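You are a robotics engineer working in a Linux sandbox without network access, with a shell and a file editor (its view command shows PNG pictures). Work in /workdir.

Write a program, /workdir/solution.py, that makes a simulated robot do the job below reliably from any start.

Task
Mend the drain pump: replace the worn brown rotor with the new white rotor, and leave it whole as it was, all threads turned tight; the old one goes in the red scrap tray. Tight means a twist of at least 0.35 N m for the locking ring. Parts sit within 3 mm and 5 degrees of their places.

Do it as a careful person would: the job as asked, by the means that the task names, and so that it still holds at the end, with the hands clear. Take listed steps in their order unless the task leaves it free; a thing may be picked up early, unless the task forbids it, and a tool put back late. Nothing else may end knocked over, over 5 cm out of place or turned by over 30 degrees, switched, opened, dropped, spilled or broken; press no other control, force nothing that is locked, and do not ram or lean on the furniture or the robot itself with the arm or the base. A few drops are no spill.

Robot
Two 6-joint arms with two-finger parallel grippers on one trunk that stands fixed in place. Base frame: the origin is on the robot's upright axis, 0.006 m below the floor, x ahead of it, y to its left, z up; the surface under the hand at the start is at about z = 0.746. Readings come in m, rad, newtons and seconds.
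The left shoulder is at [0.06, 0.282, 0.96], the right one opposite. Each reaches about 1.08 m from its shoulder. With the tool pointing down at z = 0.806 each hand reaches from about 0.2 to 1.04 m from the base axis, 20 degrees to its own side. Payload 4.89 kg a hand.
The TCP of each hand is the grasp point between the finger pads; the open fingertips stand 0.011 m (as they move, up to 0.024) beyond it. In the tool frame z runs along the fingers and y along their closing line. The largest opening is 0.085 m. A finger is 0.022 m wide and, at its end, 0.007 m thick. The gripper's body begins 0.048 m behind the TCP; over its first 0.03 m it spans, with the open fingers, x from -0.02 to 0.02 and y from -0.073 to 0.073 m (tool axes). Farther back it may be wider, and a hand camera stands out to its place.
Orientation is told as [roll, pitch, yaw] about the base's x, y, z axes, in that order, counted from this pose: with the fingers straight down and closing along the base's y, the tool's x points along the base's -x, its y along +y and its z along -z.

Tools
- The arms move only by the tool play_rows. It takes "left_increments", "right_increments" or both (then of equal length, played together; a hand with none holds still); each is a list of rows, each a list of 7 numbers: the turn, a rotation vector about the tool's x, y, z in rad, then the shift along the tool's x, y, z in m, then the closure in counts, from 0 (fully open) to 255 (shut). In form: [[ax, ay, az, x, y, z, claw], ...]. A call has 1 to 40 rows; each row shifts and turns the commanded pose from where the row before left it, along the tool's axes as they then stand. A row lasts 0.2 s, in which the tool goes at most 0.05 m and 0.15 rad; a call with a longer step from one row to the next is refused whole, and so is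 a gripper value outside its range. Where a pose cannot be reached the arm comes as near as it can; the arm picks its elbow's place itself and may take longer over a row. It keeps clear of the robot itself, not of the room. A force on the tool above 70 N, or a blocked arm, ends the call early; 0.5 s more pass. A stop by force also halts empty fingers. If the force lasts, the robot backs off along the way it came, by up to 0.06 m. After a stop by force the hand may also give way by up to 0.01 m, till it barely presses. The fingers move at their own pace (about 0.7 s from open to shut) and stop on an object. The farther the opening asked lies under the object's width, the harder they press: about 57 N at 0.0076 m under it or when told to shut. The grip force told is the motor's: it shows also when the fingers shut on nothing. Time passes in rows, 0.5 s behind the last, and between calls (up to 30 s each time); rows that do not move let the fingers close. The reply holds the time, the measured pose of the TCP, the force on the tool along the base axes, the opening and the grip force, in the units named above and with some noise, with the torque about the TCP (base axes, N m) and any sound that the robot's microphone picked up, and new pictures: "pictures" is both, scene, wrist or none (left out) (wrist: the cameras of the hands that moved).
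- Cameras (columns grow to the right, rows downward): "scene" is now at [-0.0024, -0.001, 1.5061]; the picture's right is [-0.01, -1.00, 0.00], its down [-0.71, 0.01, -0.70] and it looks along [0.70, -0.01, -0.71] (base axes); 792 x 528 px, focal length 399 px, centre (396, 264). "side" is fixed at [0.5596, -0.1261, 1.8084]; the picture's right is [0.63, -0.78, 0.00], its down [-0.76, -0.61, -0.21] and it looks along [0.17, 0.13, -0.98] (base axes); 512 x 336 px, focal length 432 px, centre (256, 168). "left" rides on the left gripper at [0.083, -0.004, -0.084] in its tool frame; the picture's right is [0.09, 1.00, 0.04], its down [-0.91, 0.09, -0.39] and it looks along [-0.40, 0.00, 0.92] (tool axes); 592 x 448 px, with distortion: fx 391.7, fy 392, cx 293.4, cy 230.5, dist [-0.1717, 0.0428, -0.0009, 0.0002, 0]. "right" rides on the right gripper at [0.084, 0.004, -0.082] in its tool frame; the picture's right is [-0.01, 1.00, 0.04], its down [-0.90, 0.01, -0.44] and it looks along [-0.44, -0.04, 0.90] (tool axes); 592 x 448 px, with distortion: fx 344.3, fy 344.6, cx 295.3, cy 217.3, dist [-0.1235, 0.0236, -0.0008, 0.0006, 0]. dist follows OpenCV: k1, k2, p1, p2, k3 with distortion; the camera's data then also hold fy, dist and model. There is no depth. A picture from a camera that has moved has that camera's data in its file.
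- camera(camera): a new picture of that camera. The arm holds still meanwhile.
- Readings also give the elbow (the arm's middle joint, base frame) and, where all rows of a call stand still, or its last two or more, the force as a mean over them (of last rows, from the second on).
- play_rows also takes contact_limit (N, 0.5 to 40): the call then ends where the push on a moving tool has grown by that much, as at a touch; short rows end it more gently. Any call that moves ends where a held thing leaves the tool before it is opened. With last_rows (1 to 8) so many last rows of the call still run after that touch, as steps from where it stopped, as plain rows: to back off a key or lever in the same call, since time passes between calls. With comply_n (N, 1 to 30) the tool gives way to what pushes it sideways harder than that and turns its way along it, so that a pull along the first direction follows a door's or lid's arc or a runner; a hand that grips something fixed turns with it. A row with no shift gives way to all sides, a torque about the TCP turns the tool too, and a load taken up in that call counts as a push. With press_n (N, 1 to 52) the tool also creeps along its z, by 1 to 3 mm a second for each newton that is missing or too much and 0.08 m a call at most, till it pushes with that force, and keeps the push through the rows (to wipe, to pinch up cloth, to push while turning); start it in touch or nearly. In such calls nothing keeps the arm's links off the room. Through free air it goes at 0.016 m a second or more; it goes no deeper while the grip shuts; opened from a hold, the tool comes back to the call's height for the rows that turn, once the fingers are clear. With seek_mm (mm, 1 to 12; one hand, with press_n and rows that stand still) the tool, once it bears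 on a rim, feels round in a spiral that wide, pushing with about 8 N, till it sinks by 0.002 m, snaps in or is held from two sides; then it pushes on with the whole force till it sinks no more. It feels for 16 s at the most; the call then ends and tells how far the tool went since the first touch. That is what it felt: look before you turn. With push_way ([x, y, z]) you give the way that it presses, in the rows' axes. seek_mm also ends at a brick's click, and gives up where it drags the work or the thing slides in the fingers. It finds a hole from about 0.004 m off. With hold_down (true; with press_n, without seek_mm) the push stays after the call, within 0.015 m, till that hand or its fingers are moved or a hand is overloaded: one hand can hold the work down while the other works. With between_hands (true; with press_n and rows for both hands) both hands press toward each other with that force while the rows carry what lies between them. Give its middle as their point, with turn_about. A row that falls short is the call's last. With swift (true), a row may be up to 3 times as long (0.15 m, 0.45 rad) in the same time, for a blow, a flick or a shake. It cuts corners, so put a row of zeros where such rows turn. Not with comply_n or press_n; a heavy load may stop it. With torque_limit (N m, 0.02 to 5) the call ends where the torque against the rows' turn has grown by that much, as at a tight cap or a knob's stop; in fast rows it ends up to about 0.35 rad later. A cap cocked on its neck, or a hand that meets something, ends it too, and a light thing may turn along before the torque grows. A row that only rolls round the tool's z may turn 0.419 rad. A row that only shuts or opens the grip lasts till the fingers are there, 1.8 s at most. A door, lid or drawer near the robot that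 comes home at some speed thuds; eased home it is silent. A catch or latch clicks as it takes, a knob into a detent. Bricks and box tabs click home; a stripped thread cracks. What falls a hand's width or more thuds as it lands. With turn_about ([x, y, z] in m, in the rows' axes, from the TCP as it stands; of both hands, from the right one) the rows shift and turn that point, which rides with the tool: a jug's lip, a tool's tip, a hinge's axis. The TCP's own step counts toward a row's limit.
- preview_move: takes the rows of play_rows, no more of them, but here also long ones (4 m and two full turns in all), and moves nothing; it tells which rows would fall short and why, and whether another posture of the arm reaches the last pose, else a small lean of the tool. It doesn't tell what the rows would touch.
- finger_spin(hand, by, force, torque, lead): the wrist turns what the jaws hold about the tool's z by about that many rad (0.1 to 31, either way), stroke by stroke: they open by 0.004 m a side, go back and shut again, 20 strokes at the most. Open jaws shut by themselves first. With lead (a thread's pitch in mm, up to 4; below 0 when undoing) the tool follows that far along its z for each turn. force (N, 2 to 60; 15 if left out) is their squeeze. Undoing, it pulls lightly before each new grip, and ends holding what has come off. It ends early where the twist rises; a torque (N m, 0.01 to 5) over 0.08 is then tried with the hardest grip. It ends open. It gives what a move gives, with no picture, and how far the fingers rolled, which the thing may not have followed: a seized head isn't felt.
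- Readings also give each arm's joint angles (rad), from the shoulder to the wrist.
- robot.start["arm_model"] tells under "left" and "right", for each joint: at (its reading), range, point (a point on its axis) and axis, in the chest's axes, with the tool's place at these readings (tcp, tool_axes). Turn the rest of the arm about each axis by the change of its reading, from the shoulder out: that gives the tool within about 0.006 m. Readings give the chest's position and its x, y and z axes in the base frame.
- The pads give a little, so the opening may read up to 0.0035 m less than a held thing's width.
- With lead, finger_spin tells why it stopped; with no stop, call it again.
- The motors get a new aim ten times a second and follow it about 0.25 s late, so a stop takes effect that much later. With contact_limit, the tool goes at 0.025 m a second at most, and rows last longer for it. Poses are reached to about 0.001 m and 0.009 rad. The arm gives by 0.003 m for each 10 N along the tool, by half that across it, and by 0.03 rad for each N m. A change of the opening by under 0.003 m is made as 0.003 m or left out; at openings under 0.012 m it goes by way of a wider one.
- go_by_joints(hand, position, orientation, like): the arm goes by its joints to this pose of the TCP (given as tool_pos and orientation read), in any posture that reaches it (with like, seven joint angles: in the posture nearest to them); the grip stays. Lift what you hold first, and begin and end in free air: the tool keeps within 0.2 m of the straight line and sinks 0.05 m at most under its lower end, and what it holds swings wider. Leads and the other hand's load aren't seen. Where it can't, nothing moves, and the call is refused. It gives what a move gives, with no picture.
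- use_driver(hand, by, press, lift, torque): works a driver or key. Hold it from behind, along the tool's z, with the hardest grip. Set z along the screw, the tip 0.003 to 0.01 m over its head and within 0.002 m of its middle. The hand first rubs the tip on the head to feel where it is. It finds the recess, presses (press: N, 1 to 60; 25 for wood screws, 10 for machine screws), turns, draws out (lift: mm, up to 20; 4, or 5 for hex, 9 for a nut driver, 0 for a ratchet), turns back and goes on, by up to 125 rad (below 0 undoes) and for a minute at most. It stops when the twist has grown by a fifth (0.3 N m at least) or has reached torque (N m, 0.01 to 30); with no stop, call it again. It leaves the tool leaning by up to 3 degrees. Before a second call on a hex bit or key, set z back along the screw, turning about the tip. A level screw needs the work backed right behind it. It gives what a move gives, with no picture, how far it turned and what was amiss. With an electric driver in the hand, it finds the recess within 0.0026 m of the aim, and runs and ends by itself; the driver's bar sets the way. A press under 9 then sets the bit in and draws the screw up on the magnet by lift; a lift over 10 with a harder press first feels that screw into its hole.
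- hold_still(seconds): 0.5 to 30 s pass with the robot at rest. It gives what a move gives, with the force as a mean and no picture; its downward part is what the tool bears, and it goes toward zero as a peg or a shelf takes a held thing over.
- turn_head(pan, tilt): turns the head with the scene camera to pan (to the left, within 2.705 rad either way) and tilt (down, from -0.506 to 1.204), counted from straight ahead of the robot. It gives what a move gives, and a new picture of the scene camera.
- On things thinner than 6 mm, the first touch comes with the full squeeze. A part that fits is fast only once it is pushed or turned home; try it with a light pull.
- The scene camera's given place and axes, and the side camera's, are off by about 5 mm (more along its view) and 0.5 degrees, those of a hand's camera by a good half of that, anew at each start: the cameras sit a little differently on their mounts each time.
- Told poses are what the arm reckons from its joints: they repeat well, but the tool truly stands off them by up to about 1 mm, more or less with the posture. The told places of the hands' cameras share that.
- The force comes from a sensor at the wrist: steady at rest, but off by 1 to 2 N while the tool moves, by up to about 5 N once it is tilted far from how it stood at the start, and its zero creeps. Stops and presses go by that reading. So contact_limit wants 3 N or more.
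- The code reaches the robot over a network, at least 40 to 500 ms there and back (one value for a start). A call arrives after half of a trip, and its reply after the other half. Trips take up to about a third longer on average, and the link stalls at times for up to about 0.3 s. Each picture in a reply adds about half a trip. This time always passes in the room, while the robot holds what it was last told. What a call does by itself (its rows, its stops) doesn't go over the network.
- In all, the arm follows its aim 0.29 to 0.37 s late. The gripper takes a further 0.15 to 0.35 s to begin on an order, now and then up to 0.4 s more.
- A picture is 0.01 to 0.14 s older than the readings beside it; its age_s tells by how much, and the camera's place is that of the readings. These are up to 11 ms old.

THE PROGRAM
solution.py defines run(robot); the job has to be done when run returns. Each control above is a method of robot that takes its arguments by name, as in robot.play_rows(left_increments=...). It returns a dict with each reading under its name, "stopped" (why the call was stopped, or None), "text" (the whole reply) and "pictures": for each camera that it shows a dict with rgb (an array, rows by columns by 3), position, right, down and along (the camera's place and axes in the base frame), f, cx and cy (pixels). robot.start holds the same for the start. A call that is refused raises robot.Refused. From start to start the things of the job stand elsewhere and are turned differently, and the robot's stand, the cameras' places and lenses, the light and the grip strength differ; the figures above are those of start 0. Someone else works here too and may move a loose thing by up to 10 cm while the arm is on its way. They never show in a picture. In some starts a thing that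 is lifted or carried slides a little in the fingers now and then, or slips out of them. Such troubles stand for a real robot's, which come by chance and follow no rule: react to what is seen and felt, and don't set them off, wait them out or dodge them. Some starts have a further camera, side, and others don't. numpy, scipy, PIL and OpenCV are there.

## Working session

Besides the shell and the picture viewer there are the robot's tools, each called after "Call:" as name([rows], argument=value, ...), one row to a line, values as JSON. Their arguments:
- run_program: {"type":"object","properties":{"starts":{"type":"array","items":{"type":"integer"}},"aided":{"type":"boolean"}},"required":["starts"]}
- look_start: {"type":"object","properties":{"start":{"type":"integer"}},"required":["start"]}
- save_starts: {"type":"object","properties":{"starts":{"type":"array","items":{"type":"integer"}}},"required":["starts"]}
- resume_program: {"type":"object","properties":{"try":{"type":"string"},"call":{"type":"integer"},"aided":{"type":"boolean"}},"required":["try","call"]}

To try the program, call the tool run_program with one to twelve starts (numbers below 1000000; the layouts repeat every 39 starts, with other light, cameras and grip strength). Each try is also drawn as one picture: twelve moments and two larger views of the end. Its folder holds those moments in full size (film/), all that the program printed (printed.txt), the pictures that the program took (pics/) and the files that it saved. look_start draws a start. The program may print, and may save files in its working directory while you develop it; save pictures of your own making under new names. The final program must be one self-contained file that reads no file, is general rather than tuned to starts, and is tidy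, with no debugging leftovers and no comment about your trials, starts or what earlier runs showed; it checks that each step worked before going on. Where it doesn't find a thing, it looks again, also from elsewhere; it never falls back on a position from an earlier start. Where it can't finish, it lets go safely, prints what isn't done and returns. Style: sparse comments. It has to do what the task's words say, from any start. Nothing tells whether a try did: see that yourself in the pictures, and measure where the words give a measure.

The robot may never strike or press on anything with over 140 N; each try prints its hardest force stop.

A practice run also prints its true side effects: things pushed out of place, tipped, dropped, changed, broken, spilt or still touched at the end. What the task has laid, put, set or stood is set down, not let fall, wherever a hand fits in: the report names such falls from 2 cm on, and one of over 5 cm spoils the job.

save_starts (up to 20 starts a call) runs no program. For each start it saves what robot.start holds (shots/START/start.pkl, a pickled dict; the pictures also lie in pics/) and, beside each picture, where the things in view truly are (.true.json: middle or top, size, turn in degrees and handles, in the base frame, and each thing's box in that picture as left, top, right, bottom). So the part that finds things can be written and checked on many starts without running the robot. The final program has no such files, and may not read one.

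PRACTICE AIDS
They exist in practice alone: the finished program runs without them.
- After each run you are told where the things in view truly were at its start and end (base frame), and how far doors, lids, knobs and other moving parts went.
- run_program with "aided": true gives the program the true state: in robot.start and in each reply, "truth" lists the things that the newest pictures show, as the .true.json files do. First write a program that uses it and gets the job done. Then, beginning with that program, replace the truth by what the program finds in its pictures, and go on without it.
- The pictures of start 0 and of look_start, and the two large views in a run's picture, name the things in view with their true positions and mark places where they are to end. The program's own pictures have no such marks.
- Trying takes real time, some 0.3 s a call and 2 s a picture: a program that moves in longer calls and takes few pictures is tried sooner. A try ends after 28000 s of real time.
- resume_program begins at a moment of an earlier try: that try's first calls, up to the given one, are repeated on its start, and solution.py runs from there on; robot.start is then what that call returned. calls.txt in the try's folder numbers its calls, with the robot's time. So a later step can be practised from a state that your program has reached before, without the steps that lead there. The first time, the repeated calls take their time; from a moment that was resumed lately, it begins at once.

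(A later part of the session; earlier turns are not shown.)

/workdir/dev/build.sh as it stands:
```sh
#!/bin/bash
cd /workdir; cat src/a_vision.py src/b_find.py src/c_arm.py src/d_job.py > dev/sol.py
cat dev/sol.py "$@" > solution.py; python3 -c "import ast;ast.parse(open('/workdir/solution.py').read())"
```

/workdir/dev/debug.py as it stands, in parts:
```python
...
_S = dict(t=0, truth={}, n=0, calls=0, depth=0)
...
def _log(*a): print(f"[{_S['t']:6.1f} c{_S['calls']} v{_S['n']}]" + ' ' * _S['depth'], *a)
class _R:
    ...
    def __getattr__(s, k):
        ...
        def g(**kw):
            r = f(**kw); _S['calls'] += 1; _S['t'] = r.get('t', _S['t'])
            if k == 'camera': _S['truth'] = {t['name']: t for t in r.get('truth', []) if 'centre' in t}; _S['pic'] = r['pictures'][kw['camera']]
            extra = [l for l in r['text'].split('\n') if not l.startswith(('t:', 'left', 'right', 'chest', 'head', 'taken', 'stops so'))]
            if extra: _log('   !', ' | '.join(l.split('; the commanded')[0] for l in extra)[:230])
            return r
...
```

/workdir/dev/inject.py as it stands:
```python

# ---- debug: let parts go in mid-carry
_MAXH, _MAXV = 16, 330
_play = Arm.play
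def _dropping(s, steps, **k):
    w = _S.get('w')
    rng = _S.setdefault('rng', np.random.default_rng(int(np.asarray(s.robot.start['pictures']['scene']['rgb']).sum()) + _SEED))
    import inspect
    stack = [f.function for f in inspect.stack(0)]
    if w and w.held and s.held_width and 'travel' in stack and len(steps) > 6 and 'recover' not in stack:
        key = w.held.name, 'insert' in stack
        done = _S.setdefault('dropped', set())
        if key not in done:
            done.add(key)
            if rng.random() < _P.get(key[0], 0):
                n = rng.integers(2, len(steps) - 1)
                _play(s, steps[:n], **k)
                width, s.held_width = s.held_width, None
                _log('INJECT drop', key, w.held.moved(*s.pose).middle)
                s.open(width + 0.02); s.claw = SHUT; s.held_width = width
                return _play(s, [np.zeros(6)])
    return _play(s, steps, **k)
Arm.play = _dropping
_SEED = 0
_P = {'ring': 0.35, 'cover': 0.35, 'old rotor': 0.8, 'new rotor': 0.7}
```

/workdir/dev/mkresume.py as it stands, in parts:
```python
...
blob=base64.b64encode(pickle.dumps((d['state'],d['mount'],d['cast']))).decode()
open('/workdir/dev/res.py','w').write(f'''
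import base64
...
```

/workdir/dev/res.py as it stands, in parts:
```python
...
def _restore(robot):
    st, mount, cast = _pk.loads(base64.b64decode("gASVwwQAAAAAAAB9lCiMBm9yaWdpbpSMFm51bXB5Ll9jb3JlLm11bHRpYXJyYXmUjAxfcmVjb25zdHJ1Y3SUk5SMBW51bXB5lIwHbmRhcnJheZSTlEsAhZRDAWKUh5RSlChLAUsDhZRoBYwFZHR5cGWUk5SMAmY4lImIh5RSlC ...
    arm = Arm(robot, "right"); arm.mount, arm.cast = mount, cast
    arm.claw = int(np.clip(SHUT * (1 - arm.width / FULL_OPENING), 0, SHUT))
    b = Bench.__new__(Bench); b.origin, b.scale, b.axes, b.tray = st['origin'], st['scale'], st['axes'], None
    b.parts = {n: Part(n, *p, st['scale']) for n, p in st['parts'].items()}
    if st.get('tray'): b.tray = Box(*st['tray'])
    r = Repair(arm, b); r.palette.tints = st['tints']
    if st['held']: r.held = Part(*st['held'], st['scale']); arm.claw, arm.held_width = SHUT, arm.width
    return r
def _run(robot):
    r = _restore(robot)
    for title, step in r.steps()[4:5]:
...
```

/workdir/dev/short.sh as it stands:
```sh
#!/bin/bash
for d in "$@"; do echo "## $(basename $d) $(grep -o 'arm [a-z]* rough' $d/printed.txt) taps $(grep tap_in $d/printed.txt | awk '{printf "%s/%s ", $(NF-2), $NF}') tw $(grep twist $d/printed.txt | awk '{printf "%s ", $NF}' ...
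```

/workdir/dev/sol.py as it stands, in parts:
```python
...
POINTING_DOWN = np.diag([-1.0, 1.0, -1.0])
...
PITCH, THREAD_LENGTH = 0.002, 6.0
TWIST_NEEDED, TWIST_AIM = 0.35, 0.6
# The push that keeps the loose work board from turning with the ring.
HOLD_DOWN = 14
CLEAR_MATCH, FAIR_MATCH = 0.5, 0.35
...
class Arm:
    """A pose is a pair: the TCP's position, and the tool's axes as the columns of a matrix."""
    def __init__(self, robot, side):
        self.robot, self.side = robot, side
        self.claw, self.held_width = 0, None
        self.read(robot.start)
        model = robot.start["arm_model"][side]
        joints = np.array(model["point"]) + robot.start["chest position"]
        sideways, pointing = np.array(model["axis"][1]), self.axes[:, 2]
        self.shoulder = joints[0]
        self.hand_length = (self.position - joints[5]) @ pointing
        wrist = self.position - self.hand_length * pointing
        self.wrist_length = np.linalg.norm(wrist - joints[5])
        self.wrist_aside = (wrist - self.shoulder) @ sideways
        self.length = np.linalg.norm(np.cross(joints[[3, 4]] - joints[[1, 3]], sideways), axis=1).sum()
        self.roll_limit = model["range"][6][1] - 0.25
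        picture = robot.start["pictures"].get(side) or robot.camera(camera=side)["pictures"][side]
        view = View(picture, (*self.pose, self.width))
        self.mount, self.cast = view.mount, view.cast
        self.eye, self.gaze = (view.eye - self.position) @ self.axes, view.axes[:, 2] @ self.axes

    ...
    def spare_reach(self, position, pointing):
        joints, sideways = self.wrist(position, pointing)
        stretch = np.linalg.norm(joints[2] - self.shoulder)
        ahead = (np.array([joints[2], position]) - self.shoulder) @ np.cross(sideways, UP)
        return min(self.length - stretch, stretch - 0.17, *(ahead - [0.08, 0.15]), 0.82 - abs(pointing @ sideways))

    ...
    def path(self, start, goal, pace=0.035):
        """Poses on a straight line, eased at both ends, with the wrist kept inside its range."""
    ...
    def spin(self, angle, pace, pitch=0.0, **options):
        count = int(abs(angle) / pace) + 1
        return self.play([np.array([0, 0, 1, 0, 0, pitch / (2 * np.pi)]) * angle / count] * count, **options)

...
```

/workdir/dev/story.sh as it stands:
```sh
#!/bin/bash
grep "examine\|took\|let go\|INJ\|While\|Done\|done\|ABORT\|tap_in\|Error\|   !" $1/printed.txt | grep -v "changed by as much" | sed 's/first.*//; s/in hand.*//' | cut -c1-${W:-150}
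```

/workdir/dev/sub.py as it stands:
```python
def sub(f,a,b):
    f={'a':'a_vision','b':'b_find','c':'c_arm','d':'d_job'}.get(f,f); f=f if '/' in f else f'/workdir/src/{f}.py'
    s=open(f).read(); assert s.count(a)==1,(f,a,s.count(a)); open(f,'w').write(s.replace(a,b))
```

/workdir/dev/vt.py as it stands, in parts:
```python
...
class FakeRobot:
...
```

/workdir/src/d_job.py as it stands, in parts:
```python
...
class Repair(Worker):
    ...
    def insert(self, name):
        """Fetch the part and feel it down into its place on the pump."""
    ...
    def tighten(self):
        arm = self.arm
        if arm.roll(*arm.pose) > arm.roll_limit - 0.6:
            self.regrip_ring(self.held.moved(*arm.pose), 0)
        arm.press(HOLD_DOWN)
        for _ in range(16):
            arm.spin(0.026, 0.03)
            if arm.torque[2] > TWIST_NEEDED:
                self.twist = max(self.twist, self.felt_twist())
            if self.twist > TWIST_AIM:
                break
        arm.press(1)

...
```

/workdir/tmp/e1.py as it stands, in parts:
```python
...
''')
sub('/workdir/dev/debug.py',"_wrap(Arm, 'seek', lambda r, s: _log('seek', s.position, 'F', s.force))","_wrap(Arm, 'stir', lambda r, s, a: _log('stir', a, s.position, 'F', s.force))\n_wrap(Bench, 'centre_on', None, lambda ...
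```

```bash
cd /workdir && python3 - <<'E'
import sys; sys.path.insert(0,'/workdir/dev')
from sub import sub
sub('/workdir/dev/debug.py',"if not l.startswith(('t:',","if 'out of reach' in l or not l.startswith(('t:',")
sub('/workdir/dev/debug.py',"            return r\n        return g\n","            if 'out of reach' in r['text']:\n                sd = _S['w'].arm.side; _log('   ! at', r[sd + '_tool_pos'], r[sd + '_orientation'], r[sd + '_joint angles'], r[sd + '_elbow'])\n            return r\n        return g\n")
sub('/workdir/dev/debug.py',"l.split('; the commanded')[0]","l.split('; the commanded')[0].replace('hand out of reach, approached as far as the arm can', '')")
E
echo "_MAXH = 1" > dev/h1.py; dev/build.sh dev/debug.py dev/res.py dev/h1.py
```

```text
(no output)
```

Call:
resume_program(try="026_start30", call=160, aided=true)

```text
start 30: the program ran to its end; ended at 403 s after 37 calls; force stops 0; side effects: none; picture: runs/031_start30/film.png
truly, at the start (base frame, m): white rotor middle [0.899, -0.094, 0.781], turned -16.0 degrees; pump cover middle [0.793, 0.019, 0.84], turned -49.0 degrees; locking ring middle [0.793, 0.019, 0.826], turned -49.0 degrees; worn brown rotor middle [0.793, 0.019, 0.809], turned -49.0 degrees; red scrap tray top [0.697, 0.144, 0.758], turned 139.0 degrees; long silver link middle [0.573, 0.403, 0.755], turned -119.0 degrees; red scrap tray middle [0.697, 0.144, 0.768], turned 139.0 degrees; pump motor middle [0.813, 0.024, 0.79], turned -49.0 degrees
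truly, at the end (base frame, m): white rotor middle [0.899, -0.094, 0.781], turned -16.0 degrees; pump cover middle [0.742, -0.186, 0.763], turned -45.0 degrees; locking ring middle [0.666, -0.07, 0.751], turned 156.0 degrees; worn brown rotor middle [0.639, 0.287, 0.758], turned -165.0 degrees; red scrap tray top [0.697, 0.144, 0.758], turned 139.0 degrees; long silver link middle [0.573, 0.403, 0.755], turned -119.0 degrees; red scrap tray middle [0.697, 0.144, 0.768], turned 139.0 degrees; drain pump leaflet middle [0.959, 0.283, 0.875], turned -39.0 degrees; pump motor middle [0.813, 0.024, 0.79], turned -48.0 degrees; pump work board middle [0.821, 0.044, 0.758], turned -49.0 degrees
```

```bash
cd /workdir && W=330 dev/story.sh runs/031_start30;  cd dev && ./py mkresume.py 026_start18 34 4 5 && cd .. && echo "_MAXH = 0" > dev/h0.py && dev/build.sh dev/debug.py dev/res.py dev/h0.py
```

```text
[ 331.9 c7 v3] examine old rotor mid [0.7176 0.0573 0.7697] tilt 73.9  ERR [-0.4 -0.7  0.7] truetilt 76 yaw 76.0 best 0.46 of 55 
[ 363.2 c18 v7] took old rotor slant 48 tilt 29 roll -1.56 w 0.0128 0.0129 
[ 369.5 c21 v8]    ! right : row 15 (row 15: joint 3 at its end (1 is at the shoulder); short by 0.011 m and 0.07 rad)
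[ 369.5 c21 v8]    ! at [0.6311, 0.1762, 0.8666] [-0.036, 0.422, 1.401] [0.728, 1.318, 0.0, 0.12, 1.122, 1.859, -0.635] [0.3631, -0.141, 1.0659]
While trying to put the worn rotor in the scrap tray: the arm fell short of its aim.
[ 371.2 c22 v8]    ! right : row 5 (row 5: joint 3 at its end (1 is at the shoulder); short by 0.005 m and 0.0 rad)
[ 371.2 c22 v8]    ! at [0.63, 0.1751, 0.8825] [-0.036, 0.421, 1.4] [0.728, 1.346, 0.0, 0.023, 1.052, 1.857, -0.635] [0.3651, -0.1391, 1.055]
[ 377.0 c23 v8] let go old rotor [0.6352 0.1908 0.7464] F [-0.5  0.7  0.6]
[ 379.7 c25 v8]    ! right : row 4 (row 4: joint 3 at its end (1 is at the shoulder); short by 0.006 m and 0.0 rad)
[ 379.7 c25 v8]    ! at [0.6309, 0.1859, 0.8405] [-0.038, 0.417, 1.4] [0.735, 1.398, 0.0, 0.023, 1.107, 1.854, -0.627] [0.3661, -0.1342, 1.0331]
[ 401.2 c36 v13] examine old rotor mid [0.6394 0.2871 0.7576] tilt 75.8  ERR [ 0.4  0.1 -0.4] truetilt 76 yaw -165.0 best 0.63 of 21 
[ 403.0 c37 v13]    ! right : row 2 (row 2: joint 3 at its end (1 is at the shoulder); short by 0.003 m and 0.035 rad)
[ 403.0 c37 v13]    ! at [0.6393, 0.2864, 0.861] [-0.009, 0.0, 0.602] [0.738, 1.372, 0.0, 0.049, 1.419, 1.578, 0.136] [0.3629, -0.1339, 1.0441]
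While trying to put the worn rotor in the scrap tray: the arm fell short of its aim.
ABORT
call 118 ['look', 'locate_tray', 'scrap_old_rotor', 'attempt', 'run'] ['new rotor', 'ring', 'cover', 'old rotor']
```

Call:
resume_program(try="026_start18", call=118, aided=true)

```text
start 18: the program ran to its end; ended at 320 s after 22 calls; force stops 0; side effects: pump worn was dropped, not set down; pump cover was dropped, not set down; picture: runs/032_start18/film.png
truly, at the start (base frame, m): white rotor middle [0.786, -0.283, 0.762], turned 132.0 degrees; pump cover middle [0.753, -0.082, 0.85], turned -50.0 degrees; locking ring middle [0.753, -0.082, 0.834], turned -50.0 degrees; red scrap tray top [0.669, 0.05, 0.762], turned 130.0 degrees; red scrap tray middle [0.669, 0.05, 0.771], turned 130.0 degrees; long silver link middle [0.564, 0.325, 0.759], turned -147.0 degrees; pump motor middle [0.774, -0.077, 0.796], turned -50.0 degrees; pump work board middle [0.783, -0.056, 0.762], turned -50.0 degrees
truly, at the end (base frame, m): white rotor middle [0.786, -0.283, 0.762], turned 132.0 degrees; pump cover middle [0.555, -0.061, 0.768], turned -54.0 degrees; locking ring middle [0.62, -0.168, 0.754], turned 155.0 degrees; worn brown rotor middle [0.823, -0.11, 0.774], turned -137.0 degrees; red scrap tray top [0.669, 0.05, 0.762], turned 130.0 degrees; pump motor middle [0.773, -0.077, 0.796], turned -50.0 degrees; pump work board middle [0.783, -0.056, 0.762], turned -50.0 degrees; red scrap tray middle [0.669, 0.05, 0.771], turned 130.0 degrees; drain pump leaflet middle [0.933, 0.167, 0.879], turned -51.0 degrees; long silver link middle [0.564, 0.325, 0.759], turned -147.0 degrees
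```

```bash
cd /workdir && W=330 dev/story.sh runs/032_start18
```

```text
[ 247.6 c7 v3] examine old rotor NONE best 0.18 of 50 
[ 267.6 c13 v6] examine old rotor NONE best 0.29 of 49 
[ 303.4 c21 v10] examine old rotor mid [ 0.8226 -0.1099  0.7746] tilt 75.5  ERR [-0.4  0.1  0.6] truetilt 76 yaw -137.0 best 0.49 of 102 
[ 319.5 c22 v10]    ! right : row 16 (row 16: joint 3 at its end (1 is at the shoulder); short by 0.004 m and 0.087 rad)
[ 319.5 c22 v10]    ! at [0.8623, -0.1475, 0.8372] [0.148, 0.507, -0.459] [0.061, 1.403, 0.0, 0.033, 1.059, 1.194, 0.487] [0.4781, -0.3872, 1.031]
While trying to put the worn rotor in the scrap tray: the arm fell short of its aim.
ABORT
```

```bash
cd /workdir && cat > dev/t9.py <<'E'
from vt import *
for n in (30,18,6,0):
  for side in ('right','left'):
    r=FakeRobot(n); m=r.start['arm_model'][side]
    a=Arm(r,side); print(a.shoulder,round(a.hand_length,4),round(a.wrist_length,4),round(a.wrist_aside,4),round(a.length,4), (np.array(m['tcp'])+r.start['chest position']-a.position))
print(list(m),m['tool_axes'],a.axes)
a=Arm(FakeRobot(30),'right')
for p,o in (([0.63, 0.1751, 0.8825],[-0.036, 0.421, 1.4]),([0.6393, 0.2864, 0.861],[-0.009, 0.0, 0.602]),([0.8623, -0.1475, 0.8372],[0.148, 0.507, -0.459])):
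    ax=Rotation.from_euler('xyz',o).as_matrix()@POINTING_DOWN
    print(a.spare_reach(np.array(p),ax[:,2]))
E
cd dev; ./py t9.py
```

```text
[ 0.0601 -0.4201  0.9601] 0.2422 0.0996 0.134 0.8169 [0.0003 0.     0.    ]
[0.0601 0.4199 0.9601] 0.2421 0.1001 -0.1336 0.817 [-0.     -0.0001 -0.    ]
[ 0.0599 -0.4199  0.96  ] 0.242 0.1002 0.134 0.817 [-0.0002  0.0001  0.    ]
[0.0599 0.4201 0.96  ] 0.2422 0.1 -0.1339 0.817 [ 0.     -0.0001  0.0001]
[ 0.0601 -0.42    0.96  ] 0.2421 0.0997 0.1339 0.8171 [0.0002 0.0001 0.0001]
[0.0601 0.42   0.96  ] 0.242 0.0997 -0.1338 0.817 [ 0.0002 -0.0001 -0.0001]
[ 0.0601 -0.4199  0.96  ] 0.2422 0.0998 0.1337 0.8171 [0.0001 0.0002 0.    ]
[0.0601 0.4201 0.96  ] 0.242 0.0998 -0.134 0.817 [ 0.      0.     -0.0001]
['at', 'range', 'point', 'axis', 'slides', 'tcp', 'tool_axes'] [[-1.0, 0.0001, 0.0009], [0.0001, 1.0, -0.0002], [-0.0009, -0.0002, -1.0]] [[-1.  0.  0.]
 [ 0.  1.  0.]
 [ 0.  0. -1.]]
-0.0005698948011610971
-0.0004848266978277893
-0.000490495235168642
```

```bash
cd /workdir && cat > dev/e1.py <<'E'
from sub import sub
sub('c','''        joints = np.array(model["point"]) + robot.start["chest position"]
        sideways, pointing = np.array(model["axis"][1]), self.axes[:, 2]
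        self.shoulder = joints[0]
        self.hand_length = (self.position - joints[5]) @ pointing
        wrist = self.position - self.hand_length * pointing
''','''        joints = np.array([*model["point"], model["tcp"]]) + robot.start["chest position"]
        sideways, pointing = np.array([model["axis"][1], model["tool_axes"][2]])
        self.shoulder = joints[0]
        self.hand_length = (joints[7] - joints[5]) @ pointing
        wrist = joints[7] - self.hand_length * pointing
''')
E
cd dev && ./py e1.py && cd .. && dev/build.sh dev/debug.py dev/res.py
```

```text
(no output)
```

Call:
resume_program(try="026_start18", call=118, aided=true)

```text
start 18: the program ran to its end; ended at 329 s after 41 calls; force stops 0; side effects: pump cover was dropped, not set down; picture: runs/033_start18/film.png
truly, at the start (base frame, m): white rotor middle [0.786, -0.283, 0.762], turned 132.0 degrees; pump cover middle [0.753, -0.082, 0.85], turned -50.0 degrees; locking ring middle [0.753, -0.082, 0.834], turned -50.0 degrees; red scrap tray top [0.669, 0.05, 0.762], turned 130.0 degrees; red scrap tray middle [0.669, 0.05, 0.771], turned 130.0 degrees; long silver link middle [0.564, 0.325, 0.759], turned -147.0 degrees; pump motor middle [0.774, -0.077, 0.796], turned -50.0 degrees; pump work board middle [0.783, -0.056, 0.762], turned -50.0 degrees
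truly, at the end (base frame, m): white rotor middle [0.786, -0.283, 0.762], turned 132.0 degrees; pump cover middle [0.555, -0.061, 0.768], turned -54.0 degrees; locking ring middle [0.62, -0.168, 0.754], turned 155.0 degrees; worn brown rotor middle [0.671, 0.05, 0.791], turned -146.0 degrees; red scrap tray top [0.669, 0.05, 0.762], turned 130.0 degrees; red scrap tray middle [0.669, 0.05, 0.771], turned 130.0 degrees; pump motor middle [0.773, -0.077, 0.796], turned -50.0 degrees; pump work board middle [0.783, -0.056, 0.762], turned -50.0 degrees; drain pump leaflet middle [0.933, 0.167, 0.879], turned -51.0 degrees; long silver link middle [0.564, 0.325, 0.759], turned -147.0 degrees
```

```bash
cd /workdir && W=200 dev/story.sh runs/033_start18; cd dev && ./py mkresume.py 026_start30 50 4 5 && cd .. && dev/build.sh dev/debug.py dev/res.py
```

```text
[ 247.2 c7 v3] examine old rotor NONE best 0.16 of 54 
[ 271.3 c13 v6] examine old rotor mid [ 0.8227 -0.1099  0.7744] tilt 75.7  ERR [-0.3  0.1  0.4] truetilt 76 yaw -137.0 best 0.47 of 51 
[ 294.0 c20 v8] took old rotor slant 40 tilt 38 roll 0.52 w 0.0137 0.0137 
[ 312.9 c32 v13] let go old rotor [0.6711 0.0502 0.7628] F [-0.2 -1.2  2.3]
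[ 328.7 c41 v16] examine old rotor mid [0.6704 0.0508 0.7907] tilt 0.0  ERR [-0.6  0.8 -0.3] truetilt 0 yaw -146.0 best 0.7 of 2 
Done
call 160 ['look', 'locate_tray', 'scrap_old_rotor', 'attempt', 'run'] ['new rotor', 'ring', 'cover', 'old rotor']
```

Call:
resume_program(try="026_start30", call=160, aided=true)

```text
start 30: the program ran to its end; ended at 387 s after 37 calls; force stops 0; side effects: none; picture: runs/034_start30/film.png
truly, at the start (base frame, m): white rotor middle [0.899, -0.094, 0.781], turned -16.0 degrees; pump cover middle [0.793, 0.019, 0.84], turned -49.0 degrees; locking ring middle [0.793, 0.019, 0.826], turned -49.0 degrees; worn brown rotor middle [0.793, 0.019, 0.809], turned -49.0 degrees; red scrap tray top [0.697, 0.144, 0.758], turned 139.0 degrees; long silver link middle [0.573, 0.403, 0.755], turned -119.0 degrees; red scrap tray middle [0.697, 0.144, 0.768], turned 139.0 degrees; pump motor middle [0.813, 0.024, 0.79], turned -49.0 degrees
truly, at the end (base frame, m): white rotor middle [0.899, -0.094, 0.781], turned -16.0 degrees; pump cover middle [0.742, -0.186, 0.763], turned -45.0 degrees; locking ring middle [0.666, -0.07, 0.751], turned 156.0 degrees; worn brown rotor middle [0.692, 0.141, 0.785], turned 117.0 degrees; red scrap tray top [0.697, 0.144, 0.758], turned 139.0 degrees; red scrap tray middle [0.697, 0.144, 0.768], turned 139.0 degrees; pump motor middle [0.813, 0.024, 0.79], turned -48.0 degrees; pump work board middle [0.821, 0.044, 0.758], turned -49.0 degrees; drain pump leaflet middle [0.959, 0.283, 0.875], turned -39.0 degrees; long silver link middle [0.573, 0.403, 0.755], turned -119.0 degrees
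```

```bash
cd /workdir && W=200 dev/story.sh runs/034_start30
```

```text
[ 330.8 c7 v3] examine old rotor mid [0.7176 0.0573 0.7701] tilt 74.2  ERR [-0.4 -0.7  1.1] truetilt 76 yaw 76.0 best 0.45 of 56 
[ 353.7 c16 v5] took old rotor slant 40 tilt 34 roll -0.94 w 0.0128 0.0129 
[ 370.8 c28 v10] let go old rotor [0.6915 0.141  0.7564] F [-1.2  0.1  0.8]
[ 387.2 c37 v13] examine old rotor mid [0.6916 0.1405 0.7852] tilt 0.0  ERR [-0.4 -0.5  0.2] truetilt 0 yaw 117.0 best 0.75 of 2 
Done
```

```bash
cd /workdir && grep -n "twist\|let go ring" runs/025_start26/printed.txt | tail -3; cat > tmp/exp_strip.py <<'E'
def run(robot):
    r = robot.play_rows(right_increments=[[0,0,0,0,0,0,255]]*8, press_n=50)
    print(r["right_ft_force"], r["right_ft_torque"])
    for a in (0.026,0.035,0.035,0.044,0.044,0.053,0.053,0.06,0.07,0.08,0.1):
        r = robot.play_rows(right_increments=[[0,0,a,0,0,0,255],[0,0,0,0,0,0,255]])
        print(a, r["right_ft_force"], r["right_ft_torque"], r["right_orientation"], [l for l in r["text"].split("\n") if "heard" in l])
E
cp tmp/exp_strip.py solution.py
```

```text
118:[ 592.0 c249 v71] twist 0.57
124:[ 598.4 c254 v71] twist 0.64
125:[ 600.5 c255 v71] let go ring [ 0.8326 -0.0391  0.8271] F [ 0.02 -0.41  3.6 ]
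```

Call:
resume_program(try="025_start26", call=254, aided=true)

```text
start 26: the program ran to its end; ended at 617 s after 12 calls; force stops 0; side effects: pump ring is still touched; picture: runs/035_start26/film.png
truly, at the start (base frame, m): white rotor middle [0.949, -0.217, 0.789], turned 99.0 degrees; pump cover middle [0.832, -0.039, 0.851], turned -51.0 degrees; locking ring middle [0.832, -0.039, 0.837], turned -125.0 degrees; red scrap tray top [0.74, 0.098, 0.764], turned -44.0 degrees; red scrap tray middle [0.74, 0.098, 0.772], turned -44.0 degrees; long silver link middle [0.627, 0.33, 0.761], turned 150.0 degrees; pump motor middle [0.853, -0.035, 0.798], turned -51.0 degrees
truly, at the end (base frame, m): white rotor middle [0.833, -0.039, 0.818], turned 96.0 degrees; pump cover middle [0.833, -0.038, 0.851], turned -51.0 degrees; locking ring middle [0.833, -0.039, 0.835], turned -116.0 degrees; worn brown rotor middle [0.738, 0.099, 0.792], turned -20.0 degrees; red scrap tray top [0.74, 0.097, 0.764], turned -44.0 degrees; pump motor middle [0.854, -0.035, 0.797], turned -51.0 degrees; pump work board middle [0.863, -0.014, 0.764], turned -50.0 degrees; red scrap tray middle [0.74, 0.097, 0.772], turned -44.0 degrees; drain pump leaflet middle [1.126, 0.055, 0.881], turned -47.0 degrees; long silver link middle [0.627, 0.33, 0.761], turned 150.0 degrees
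[-9.6, -4.7, 49.0] [-0.15, 0.49, 0.55]
0.026 [-10.9, -5.6, 50.3] [-0.19, 0.27, 1.03] [0.0, -0.011, 0.239] []
0.035 [-11.6, -4.9, 50.5] [-0.39, 0.06, 1.18] [0.0, -0.014, 0.203] []
0.035 [-12.7, -6.1, 49.7] [-0.45, 0.19, 1.17] [-0.002, -0.016, 0.171] []
0.044 [-12.1, -5.4, 49.4] [-0.24, 0.1, 1.33] [-0.003, -0.012, 0.134] []
0.044 [-11.9, -5.7, 49.8] [-0.2, 0.18, 1.7] [-0.003, -0.011, 0.099] []
0.053 [-8.4, -4.4, 49.3] [-0.35, 0.13, 1.85] [-0.005, -0.018, 0.051] []
0.053 [-6.4, -1.9, 46.9] [-0.49, 0.22, 1.92] [-0.005, -0.018, -0.002] []
0.06 [-6.4, -1.4, 47.2] [-0.52, 0.1, 1.7] [-0.004, -0.019, -0.063] []
0.07 [-3.7, -1.0, 46.1] [-0.55, 0.15, 2.14] [-0.003, -0.017, -0.122] []
0.08 [-4.3, -2.6, 46.2] [-0.33, 0.16, 2.48] [-0.002, -0.016, -0.194] []
0.1 [-3.5, -3.8, 44.4] [-0.48, 0.15, 2.84] [-0.002, -0.014, -0.278] []
```

```bash
cd /workdir && ls -d runs/03[5-9]*; cat $(ls -d runs/0* | tail -1)/printed.txt | cut -c1-150; dev/build.sh dev/debug.py
```

```text
runs/035_start26
[-9.6, -4.7, 49.0] [-0.15, 0.49, 0.55]
0.026 [-10.9, -5.6, 50.3] [-0.19, 0.27, 1.03] [0.0, -0.011, 0.239] []
0.035 [-11.6, -4.9, 50.5] [-0.39, 0.06, 1.18] [0.0, -0.014, 0.203] []
0.035 [-12.7, -6.1, 49.7] [-0.45, 0.19, 1.17] [-0.002, -0.016, 0.171] []
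0.044 [-12.1, -5.4, 49.4] [-0.24, 0.1, 1.33] [-0.003, -0.012, 0.134] []
0.044 [-11.9, -5.7, 49.8] [-0.2, 0.18, 1.7] [-0.003, -0.011, 0.099] []
0.053 [-8.4, -4.4, 49.3] [-0.35, 0.13, 1.85] [-0.005, -0.018, 0.051] []
0.053 [-6.4, -1.9, 46.9] [-0.49, 0.22, 1.92] [-0.005, -0.018, -0.002] []
0.06 [-6.4, -1.4, 47.2] [-0.52, 0.1, 1.7] [-0.004, -0.019, -0.063] []
0.07 [-3.7, -1.0, 46.1] [-0.55, 0.15, 2.14] [-0.003, -0.017, -0.122] []
0.08 [-4.3, -2.6, 46.2] [-0.33, 0.16, 2.48] [-0.002, -0.016, -0.194] []
0.1 [-3.5, -3.8, 44.4] [-0.48, 0.15, 2.84] [-0.002, -0.014, -0.278] []
```

```bash
cd /workdir && cat > dev/e1.py <<'E'
from sub import sub
sub('a','TWIST_NEEDED, TWIST_AIM = 0.35, 0.6','TWIST_NEEDED, TWIST_AIM = 0.35, 0.7')
sub('a','HOLD_DOWN = 14','HOLD_DOWN = 22')
sub('d','arm.spin(0.026, 0.03)','arm.spin(0.03, 0.04)')
sub('/workdir/dev/inject.py',"_SEED = 0\n_P = {'ring': 0.35, 'cover': 0.35, 'old rotor': 0.8, 'new rotor': 0.7}","_SEED = 1\n_P = {'ring': 0.3, 'cover': 0.45, 'old rotor': 0.8, 'new rotor': 0.8}")
sub('/workdir/dev/inject.py',"16, 330","12, 260")
E
cd dev && ./py e1.py && cd .. && dev/build.sh dev/debug.py dev/inject.py && cat > dev/digest.sh <<'E'
#!/bin/bash
W=${W:-130} /workdir/dev/short.sh "$@" | grep -v "heard: thud$" | sed 's/ arm / /; s/ rough//; s/minscore.*//' | awk '/INJECT/{print; skip=1; next} skip&&/slipped out/{skip=0; next} {k=$0; sub(/^\[[^]]*\]/,"",k); sub(/best.*/,"",k); if (k==p) {n++; next} if (n) print "   (+" n " alike)"; n=0; p=k; print}'
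E
chmod +x dev/digest.sh
```

```text
(no output)
```

Call:
run_program(starts=[39,40,41,42,48,57,58,96], aided=true)

```text
start 39: the program ran to its end; ended at 741 s after 374 calls; force stops 0; side effects: the hand isn't clear of pump ring; picture: runs/036_start39/film.png
truly, at the start (base frame, m): white rotor middle [0.845, -0.194, 0.791], turned 3.0 degrees; pump cover middle [0.759, -0.041, 0.858], turned -44.0 degrees; locking ring middle [0.759, -0.041, 0.842], turned -44.0 degrees; red scrap tray top [0.64, 0.094, 0.763], turned 127.0 degrees; red scrap tray middle [0.64, 0.094, 0.772], turned 127.0 degrees; long silver link middle [0.543, 0.294, 0.759], turned -148.0 degrees; pump motor middle [0.781, -0.034, 0.8], turned -44.0 degrees; pump work board middle [0.789, -0.01, 0.764], turned -44.0 degrees
truly, at the end (base frame, m): white rotor middle [0.759, -0.041, 0.823], turned 6.0 degrees; pump cover middle [0.609, -0.128, 0.767], turned -20.0 degrees; locking ring middle [0.647, -0.154, 0.756], turned 153.0 degrees; worn brown rotor middle [0.639, 0.093, 0.794], turned -37.0 degrees; red scrap tray top [0.64, 0.094, 0.763], turned 127.0 degrees; pump motor middle [0.781, -0.034, 0.8], turned -43.0 degrees; pump work board middle [0.789, -0.01, 0.764], turned -44.0 degrees; red scrap tray middle [0.64, 0.094, 0.772], turned 127.0 degrees; long silver link middle [0.543, 0.294, 0.759], turned -148.0 degrees

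start 40: the program ran to its end; ended at 646 s after 309 calls; force stops 0; side effects: none; picture: runs/036_start40/film.png
truly, at the start (base frame, m): white rotor middle [0.908, -0.215, 0.771], turned 59.0 degrees; pump cover middle [0.849, -0.019, 0.846], turned -49.0 degrees; locking ring middle [0.849, -0.019, 0.83], turned -49.0 degrees; red scrap tray top [0.762, 0.123, 0.758], turned 130.0 degrees; long silver link middle [0.69, 0.329, 0.755], turned -127.0 degrees; red scrap tray middle [0.762, 0.123, 0.766], turned 130.0 degrees; pump motor middle [0.87, -0.014, 0.792], turned -49.0 degrees; brown carton back bottom flap middle [0.63, -0.114, 0.603], turned to 0.0 degrees (shut 90.0, open 0.0); pump work board middle [0.88, 0.007, 0.758], turned -49.0 degrees
truly, at the end (base frame, m): white rotor middle [0.848, -0.019, 0.813], turned 59.0 degrees; pump cover middle [0.848, -0.019, 0.846], turned -60.0 degrees; locking ring middle [0.848, -0.019, 0.83], turned -19.0 degrees; worn brown rotor middle [0.762, 0.119, 0.787], turned -50.0 degrees; red scrap tray top [0.762, 0.122, 0.758], turned 130.0 degrees; pump motor middle [0.87, -0.015, 0.792], turned -50.0 degrees; pump work board middle [0.879, 0.007, 0.758], turned -49.0 degrees; red scrap tray middle [0.762, 0.122, 0.766], turned 130.0 degrees; brown carton back bottom flap middle [0.63, -0.114, 0.603], turned to 0.0 degrees (shut 90.0, open 0.0)
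truly, parts that move: brown carton back bottom flap turns from 90 (shut) to 0 (open) degrees: 0 at the start, 0 to 0 on the way, 0 at the end

start 41: the program ran to its end; ended at 947 s after 498 calls; force stops 0; side effects: pump worn was dropped, not set down; picture: runs/036_start41/film.png
truly, at the start (base frame, m): white rotor middle [0.909, -0.195, 0.783], turned 157.0 degrees; pump cover middle [0.81, -0.025, 0.843], turned -52.0 degrees; locking ring middle [0.81, -0.025, 0.828], turned -52.0 degrees; red scrap tray top [0.746, 0.112, 0.76], turned -71.0 degrees; long silver link middle [0.614, 0.452, 0.756], turned -121.0 degrees; red scrap tray middle [0.746, 0.112, 0.77], turned -71.0 degrees; pump motor middle [0.83, -0.021, 0.792], turned -52.0 degrees
truly, at the end (base frame, m): white rotor middle [0.811, -0.024, 0.812], turned 154.0 degrees; pump cover middle [0.81, -0.024, 0.843], turned -56.0 degrees; locking ring middle [0.81, -0.024, 0.828], turned 113.0 degrees; worn brown rotor middle [0.788, 0.121, 0.775], turned 36.0 degrees; red scrap tray top [0.747, 0.113, 0.76], turned -71.0 degrees; pump motor middle [0.83, -0.021, 0.792], turned -53.0 degrees; pump work board middle [0.84, -0.001, 0.76], turned -52.0 degrees; red scrap tray middle [0.747, 0.113, 0.77], turned -71.0 degrees; long silver link middle [0.614, 0.452, 0.756], turned -121.0 degrees

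start 42: the program ran to its end; ended at 697 s after 323 calls; force stops 0; side effects: none; picture: runs/036_start42/film.png
truly, at the start (base frame, m): white rotor middle [0.905, -0.15, 0.775], turned -173.0 degrees; pump cover middle [0.796, -0.021, 0.84], turned -41.0 degrees; locking ring middle [0.796, -0.021, 0.825], turned -173.0 degrees; red scrap tray top [0.678, 0.081, 0.749], turned -40.0 degrees; long silver link middle [0.571, 0.31, 0.745], turned -88.0 degrees; red scrap tray middle [0.678, 0.081, 0.758], turned -40.0 degrees; pump motor middle [0.817, -0.014, 0.784], turned -41.0 degrees; pump work board middle [0.823, 0.01, 0.749], turned -41.0 degrees; drain pump leaflet middle [0.948, 0.254, 0.865], turned -42.0 degrees
truly, at the end (base frame, m): white rotor middle [0.797, -0.021, 0.806], turned -153.0 degrees; pump cover middle [0.797, -0.021, 0.839], turned -44.0 degrees; locking ring middle [0.797, -0.021, 0.824], turned -16.0 degrees; worn brown rotor middle [0.68, 0.081, 0.779], turned -40.0 degrees; red scrap tray top [0.679, 0.081, 0.749], turned -40.0 degrees; pump motor middle [0.818, -0.013, 0.784], turned -42.0 degrees; pump work board middle [0.824, 0.01, 0.749], turned -41.0 degrees; red scrap tray middle [0.679, 0.081, 0.758], turned -40.0 degrees; long silver link middle [0.571, 0.31, 0.745], turned -88.0 degrees

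start 48: the program ran to its end; ended at 556 s after 290 calls; force stops 0; side effects: none; picture: runs/036_start48/film.png
truly, at the start (base frame, m): white rotor middle [0.789, -0.172, 0.762], turned 5.0 degrees; pump cover middle [0.775, -0.012, 0.839], turned -44.0 degrees; locking ring middle [0.775, -0.012, 0.823], turned -44.0 degrees; red scrap tray top [0.688, 0.127, 0.749], turned 131.0 degrees; long silver link middle [0.521, 0.399, 0.746], turned 179.0 degrees; red scrap tray middle [0.688, 0.127, 0.759], turned 131.0 degrees
truly, at the end (base frame, m): white rotor middle [0.776, -0.012, 0.805], turned 1.0 degrees; pump cover middle [0.776, -0.012, 0.839], turned -47.0 degrees; locking ring middle [0.776, -0.012, 0.823], turned 33.0 degrees; worn brown rotor middle [0.724, 0.14, 0.766], turned -93.0 degrees; red scrap tray top [0.689, 0.127, 0.749], turned 130.0 degrees; pump motor middle [0.797, -0.005, 0.784], turned -45.0 degrees; pump work board middle [0.804, 0.017, 0.749], turned -44.0 degrees; red scrap tray middle [0.689, 0.127, 0.759], turned 130.0 degrees; long silver link middle [0.521, 0.399, 0.746], turned 179.0 degrees

start 57: the program ran to its end; ended at 743 s after 342 calls; force stops 0; side effects: pump rotor is still touched; pump ring was dropped, not set down; picture: runs/036_start57/film.png
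truly, at the start (base frame, m): white rotor middle [0.765, -0.263, 0.762], turned -164.0 degrees; pump cover middle [0.753, -0.082, 0.85], turned -50.0 degrees; locking ring middle [0.753, -0.082, 0.834], turned -50.0 degrees; worn brown rotor middle [0.753, -0.082, 0.817], turned -50.0 degrees; red scrap tray top [0.669, 0.05, 0.762], turned 130.0 degrees; red scrap tray middle [0.669, 0.05, 0.771], turned 130.0 degrees; long silver link middle [0.564, 0.325, 0.759], turned -147.0 degrees; pump motor middle [0.774, -0.077, 0.796], turned -50.0 degrees
truly, at the end (base frame, m): white rotor middle [0.753, -0.082, 0.817], turned -140.0 degrees; pump cover middle [0.851, -0.021, 0.777], turned -71.0 degrees; locking ring middle [0.643, -0.174, 0.754], turned 156.0 degrees; worn brown rotor middle [0.68, 0.037, 0.791], turned -47.0 degrees; red scrap tray top [0.669, 0.05, 0.762], turned 130.0 degrees; pump motor middle [0.774, -0.077, 0.796], turned -50.0 degrees; pump work board middle [0.783, -0.056, 0.762], turned -50.0 degrees; red scrap tray middle [0.669, 0.05, 0.771], turned 130.0 degrees; drain pump leaflet middle [0.933, 0.167, 0.879], turned -51.0 degrees; long silver link middle [0.564, 0.325, 0.759], turned -147.0 degrees

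start 58: the program ran to its end; ended at 1011 s after 448 calls; force stops 0; side effects: none; picture: runs/036_start58/film.png
truly, at the start (base frame, m): white rotor middle [0.827, -0.018, 0.768], turned 40.0 degrees; pump cover middle [0.8, 0.113, 0.84], turned -30.0 degrees; locking ring middle [0.8, 0.113, 0.825], turned -30.0 degrees; red scrap tray top [0.688, 0.192, 0.756], turned 146.0 degrees; long silver link middle [0.496, 0.493, 0.752], turned -95.0 degrees; red scrap tray middle [0.688, 0.192, 0.764], turned 146.0 degrees; pump motor middle [0.818, 0.124, 0.788], turned -30.0 degrees; pump work board middle [0.82, 0.146, 0.756], turned -30.0 degrees
truly, at the end (base frame, m): white rotor middle [0.801, 0.112, 0.808], turned -53.0 degrees; pump cover middle [0.801, 0.113, 0.84], turned -45.0 degrees; locking ring middle [0.801, 0.113, 0.825], turned 3.0 degrees; worn brown rotor middle [0.722, 0.174, 0.771], turned 128.0 degrees; red scrap tray top [0.691, 0.195, 0.756], turned 146.0 degrees; pump motor middle [0.819, 0.123, 0.788], turned -31.0 degrees; pump work board middle [0.82, 0.146, 0.756], turned -30.0 degrees; red scrap tray middle [0.691, 0.195, 0.764], turned 146.0 degrees

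start 96: the program ran to its end; ended at 1347 s after 371 calls; force stops 0; side effects: pump cover on the floor; pump worn was dropped, not set down; picture: runs/036_start96/film.png
truly, at the start (base frame, m): white rotor middle [0.774, -0.272, 0.762], turned 150.0 degrees; pump cover middle [0.753, -0.082, 0.849], turned -50.0 degrees; locking ring middle [0.753, -0.082, 0.834], turned -50.0 degrees; red scrap tray top [0.669, 0.05, 0.762], turned 130.0 degrees; long silver link middle [0.564, 0.325, 0.759], turned -147.0 degrees; red scrap tray middle [0.669, 0.05, 0.771], turned 130.0 degrees; pump motor middle [0.774, -0.077, 0.796], turned -50.0 degrees; pump work board middle [0.783, -0.056, 0.762], turned -50.0 degrees
truly, at the end (base frame, m): white rotor middle [0.752, -0.082, 0.817], turned 145.0 degrees; pump cover middle [0.299, -0.299, 0.026], turned 45.0 degrees; locking ring middle [0.568, -0.189, 0.754], turned 176.0 degrees; worn brown rotor middle [0.686, 0.023, 0.791], turned -46.0 degrees; red scrap tray top [0.669, 0.05, 0.762], turned 130.0 degrees; long silver link middle [0.564, 0.325, 0.759], turned -147.0 degrees
```

```bash
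cd /workdir && dev/digest.sh runs/036*
```

```text
## 036_start39 right taps -4.1/2  tw -0.04  
[ 202.1 c88 v25] INJECT drop ('cover', False) [ 0.6728 -0.0467  0.9191]
[ 253.8 c115 v35] INJECT drop ('old rotor', False) [ 0.737  -0.0158  0.8822]
[ 360.4 c170 v55] INJECT drop ('new rotor', True) [ 0.8447 -0.1933  0.8762]
While trying to put back the cover: the fingers closed on 0.049 m instead of 0.053 m.
   (+9 alike)
ABORT
## 036_start40 right taps -4.0/2 -2.3/2 -3.5/2  tw -0.06 0.34 0.37 0.66 0.66 0.64 0.72  
[ 429.0 c203 v64] INJECT drop ('ring', True) [ 0.7392 -0.1301  0.9188]
## 036_start41 right taps -3.9/2 -1.7/2 -1.8/2  tw -0.04 0.38 0.49 0.62 0.75  
[ 226.5 c114 v34] INJECT drop ('old rotor', False) [0.7691 0.0653 0.8622]
[ 241.1 c124 v37] examine old rotor NONE best 0.3 of 56 first [0.03, 0.03]
While trying to put in the new rotor: the new rotor cannot be put in place as it is held.
[ 717.0 c386 v125] INJECT drop ('ring', True) [ 0.6895 -0.1229  0.9136]
   (+3 alike)
[ 915.9 c491 v144] examine old rotor NONE best 0.35 of 54 first [0.19, 0.34]
## 036_start42 right taps -4.2/2 -1.7/2 -2.1/2  tw -0.02 0.4 0.46 0.59 0.72  
[ 291.3 c147 v48] INJECT drop ('new rotor', True) [ 0.817  -0.0451  0.8651]
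[ 310.9 c159 v52] examine new rotor NONE best 0.29 of 49 first [0.03, 0.03]
   (+3 alike)
## 036_start48 right taps -3.8/2 -0.6/2 -1.1/2  tw -0.01 0.25 0.28 0.39 0.49 0.61 0.55 0.67 0.79  
[ 180.3 c87 v25] INJECT drop ('cover', False) [ 0.5821 -0.0177  0.8964]
[ 219.9 c111 v33] INJECT drop ('old rotor', False) [0.6878 0.1264 0.8327]
## 036_start57 right taps -3.5/2  tw -0.02  
[ 132.2 c60 v16] INJECT drop ('ring', False) [ 0.6421 -0.1693  0.9201]
[ 181.7 c85 v24] INJECT drop ('cover', False) [ 0.5393 -0.0797  0.8624]
[ 221.7 c109 v32] INJECT drop ('old rotor', False) [0.6808 0.037  0.8716]
[ 273.0 c136 v42] INJECT drop ('new rotor', True) [ 0.7644 -0.2638  0.9027]
[ 368.4 c184 v57] INJECT drop ('cover', True) [ 0.753  -0.0814  0.8943]
[ 381.9 c192 v59] examine new rotor NONE best 0.46 of 56 first [0.14, 0.16]
   (+2 alike)
While trying to put back the cover: the cover is no longer where it was.
While trying to put back the cover: the fingers met something on the way to the cover.
   (+1 alike)
While trying to put back the cover: the fingers closed on 0.044 m instead of 0.049 m.
While trying to put back the cover: the fingers met something on the way to the cover.
   (+3 alike)
ABORT
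## 036_start58 left taps -3.5/2 -0.6/2 -1.8/2  tw -0.04 0.19 0.47 0.55 0.58 0.64 0.52 0.62 0.71  
[ 152.4 c60 v16] INJECT drop ('ring', False) [0.6889 0.0021 0.9104]
[ 212.7 c86 v24] INJECT drop ('cover', False) [ 0.7209 -0.1111  0.7938]
[ 261.6 c109 v32] INJECT drop ('old rotor', False) [0.6861 0.1909 0.8376]
[ 317.0 c136 v42] INJECT drop ('new rotor', True) [ 0.8271 -0.0181  0.8645]
[ 341.6 c148 v46] examine new rotor NONE best 0.39 of 24 first [0.0, 0.0]
[ 523.5 c221 v71] INJECT drop ('cover', True) [ 0.7228 -0.1116  0.8999]
   (+1 alike)
[ 563.1 c241 v77]    ! stopped in row 7 (left hand): the held thing left the tool
While trying to put back the cover: the part slipped out of the fingers.
## 036_start96 right taps -5.0/2  tw -0.03  
[ 180.7 c87 v25] INJECT drop ('cover', False) [ 0.7252 -0.082   0.9086]
[ 183.9 c89 v25]    ! heard: thud, thud
[ 194.2 c95 v27] examine cover NONE best 0.25 of 44 first [0.05, 0.04]
[ 507.1 c168 v61] INJECT drop ('old rotor', False) [0.6861 0.0225 0.873 ]
[ 563.0 c196 v71] INJECT drop ('new rotor', True) [ 0.7591 -0.1359  0.8755]
   (+12 alike)
[ 728.5 c250 v90]    ! right : row 10 (row 10: the would meet the other arm; short by 0.004 m and 0.017 rad)
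[ 728.5 c250 v90]    ! at [0.2211, 0.1873, 0.8735] [-0.005, 0.002, 0.262] [1.098, 0.471, 0.0, 1.703, 2.169, 1.573, 0.836] [0.142, 
While trying to put back the cover: the fell short of its aim.
[ 763.6 c260 v95] examine cover NONE best 0.38 of 103 first [0.0, 0.0]
[ 783.4 c261 v95]    ! right : row 10 (row 10: the would meet the other arm; short by 0.007 m and 0.035 rad)
[ 783.4 c261 v95]    ! at [0.2213, 0.1858, 0.8751] [-0.002, -0.003, 0.272] [1.096, 0.463, 0.0, 1.714, 2.178, 1.574, 0.824] [0.141,
While trying to put back the cover: the fell short of its aim.
[ 818.4 c271 v100] examine cover NONE best 0.4 of 104 first [0.0, 0.0]
   (+1 alike)
[ 860.4 c276 v102]    ! right : row 8 (row 8: the would meet the other arm; short by 0.003 m and 0.035 rad)
[ 860.4 c276 v102]    ! at [0.171, 0.1554, 0.8751] [0.004, 0.003, 0.82] [1.148, 0.382, 0.0, 1.838, 2.22, 1.567, 0.326] [0.119, -0.
While trying to put back the cover: the fell short of its aim.
[ 871.8 c282 v105] examine cover NONE best 0.3 of 50 first [0.0, 0.0]
   (+1 alike)
[ 940.1 c291 v109]    ! right : row 11 (row 11: the would meet the other arm; short by 0.005 m and 0.017 rad)
[ 940.1 c291 v109]    ! at [0.2168, 0.1819, 0.8745] [-0.007, 0.0, 0.253] [1.101, 0.457, 0.0, 1.723, 2.175, 1.576, 0.848] [0.1391, 
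While trying to put back the cover: the fell short of its aim.
[ 975.7 c301 v114] examine cover NONE best 0.4 of 105 first [0.0, 0.0]
[1052.6 c312 v119]    ! right : row 17 (row 17: the would meet the robot's body; short by 0.012 m and 0.035 rad)
[1052.6 c312 v119]    ! at [0.1883, -0.0929, 0.826] [-0.245, -0.473, 0.686] [1.089, 0.176, 0.0, 2.695, 3.217, 1.977, 0.389] [0.088
While trying to put back the cover: the fell short of its aim.
[1059.8 c316 v121] examine cover NONE best 0.28 of 53 first [0.18, 0.23]
   (+1 alike)
[1105.9 c323 v124]    ! right : row 8 (row 8: the would meet the other arm; short by 0.004 m and 0.052 rad)
[1105.9 c323 v124]    ! at [0.1697, 0.1563, 0.8755] [0.004, -0.005, 0.836] [1.15, 0.38, 0.0, 1.841, 2.227, 1.569, 0.314] [0.118, -
While trying to put back the cover: the fell short of its aim.
[1140.8 c333 v129] examine cover NONE best 0.38 of 103 first [0.0, 0.0]
   (+1 alike)
[1210.4 c342 v133]    ! right : row 11 (row 11: the would meet the other arm; short by 0.004 m and 0.017 rad)
[1210.4 c342 v133]    ! at [0.2166, 0.1814, 0.8752] [0.005, 0.002, 0.262] [1.096, 0.45, 0.0, 1.733, 2.187, 1.566, 0.834] [0.138, -
While trying to put back the cover: the fell short of its aim.
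[1221.0 c348 v136] examine cover NONE best 0.34 of 52 first [0.0, 0.0]
   (+1 alike)
[1262.3 c353 v138]    ! right : row 9 (row 9: the would meet the other arm; short by 0.011 m and 0.105 rad)
[1262.3 c353 v138]    ! at [0.1742, 0.1558, 0.8746] [0.0, 0.0, 0.773] [1.145, 0.384, 0.0, 1.836, 2.222, 1.571, 0.372] [0.119, -0.2
While trying to put back the cover: the fell short of its aim.
[1273.8 c359 v141] examine cover NONE best 0.3 of 51 first [0.0, 0.0]
[1291.8 c360 v141]    ! right : row 9 (row 9: the would meet the other arm; short by 0.012 m and 0.122 rad)
[1291.8 c360 v141]    ! at [0.1732, 0.1557, 0.8762] [0.0, 0.0, 0.796] [1.145, 0.382, 0.0, 1.836, 2.217, 1.571, 0.349] [0.1191, -0.
While trying to put back the cover: the fell short of its aim.
[1326.2 c370 v146] examine cover NONE best 0.37 of 104 first [0.0, 0.0]
[1347.2 c371 v146]    ! right : row 11 (row 11: the would meet the other arm; short by 0.005 m and 0.017 rad)
[1347.2 c371 v146]    ! at [0.2187, 0.1846, 0.8739] [0.0, 0.002, 0.245] [1.098, 0.463, 0.0, 1.717, 2.18, 1.569, 0.853] [0.14, -0.2
While trying to put back the cover: the fell short of its aim.
ABORT
```

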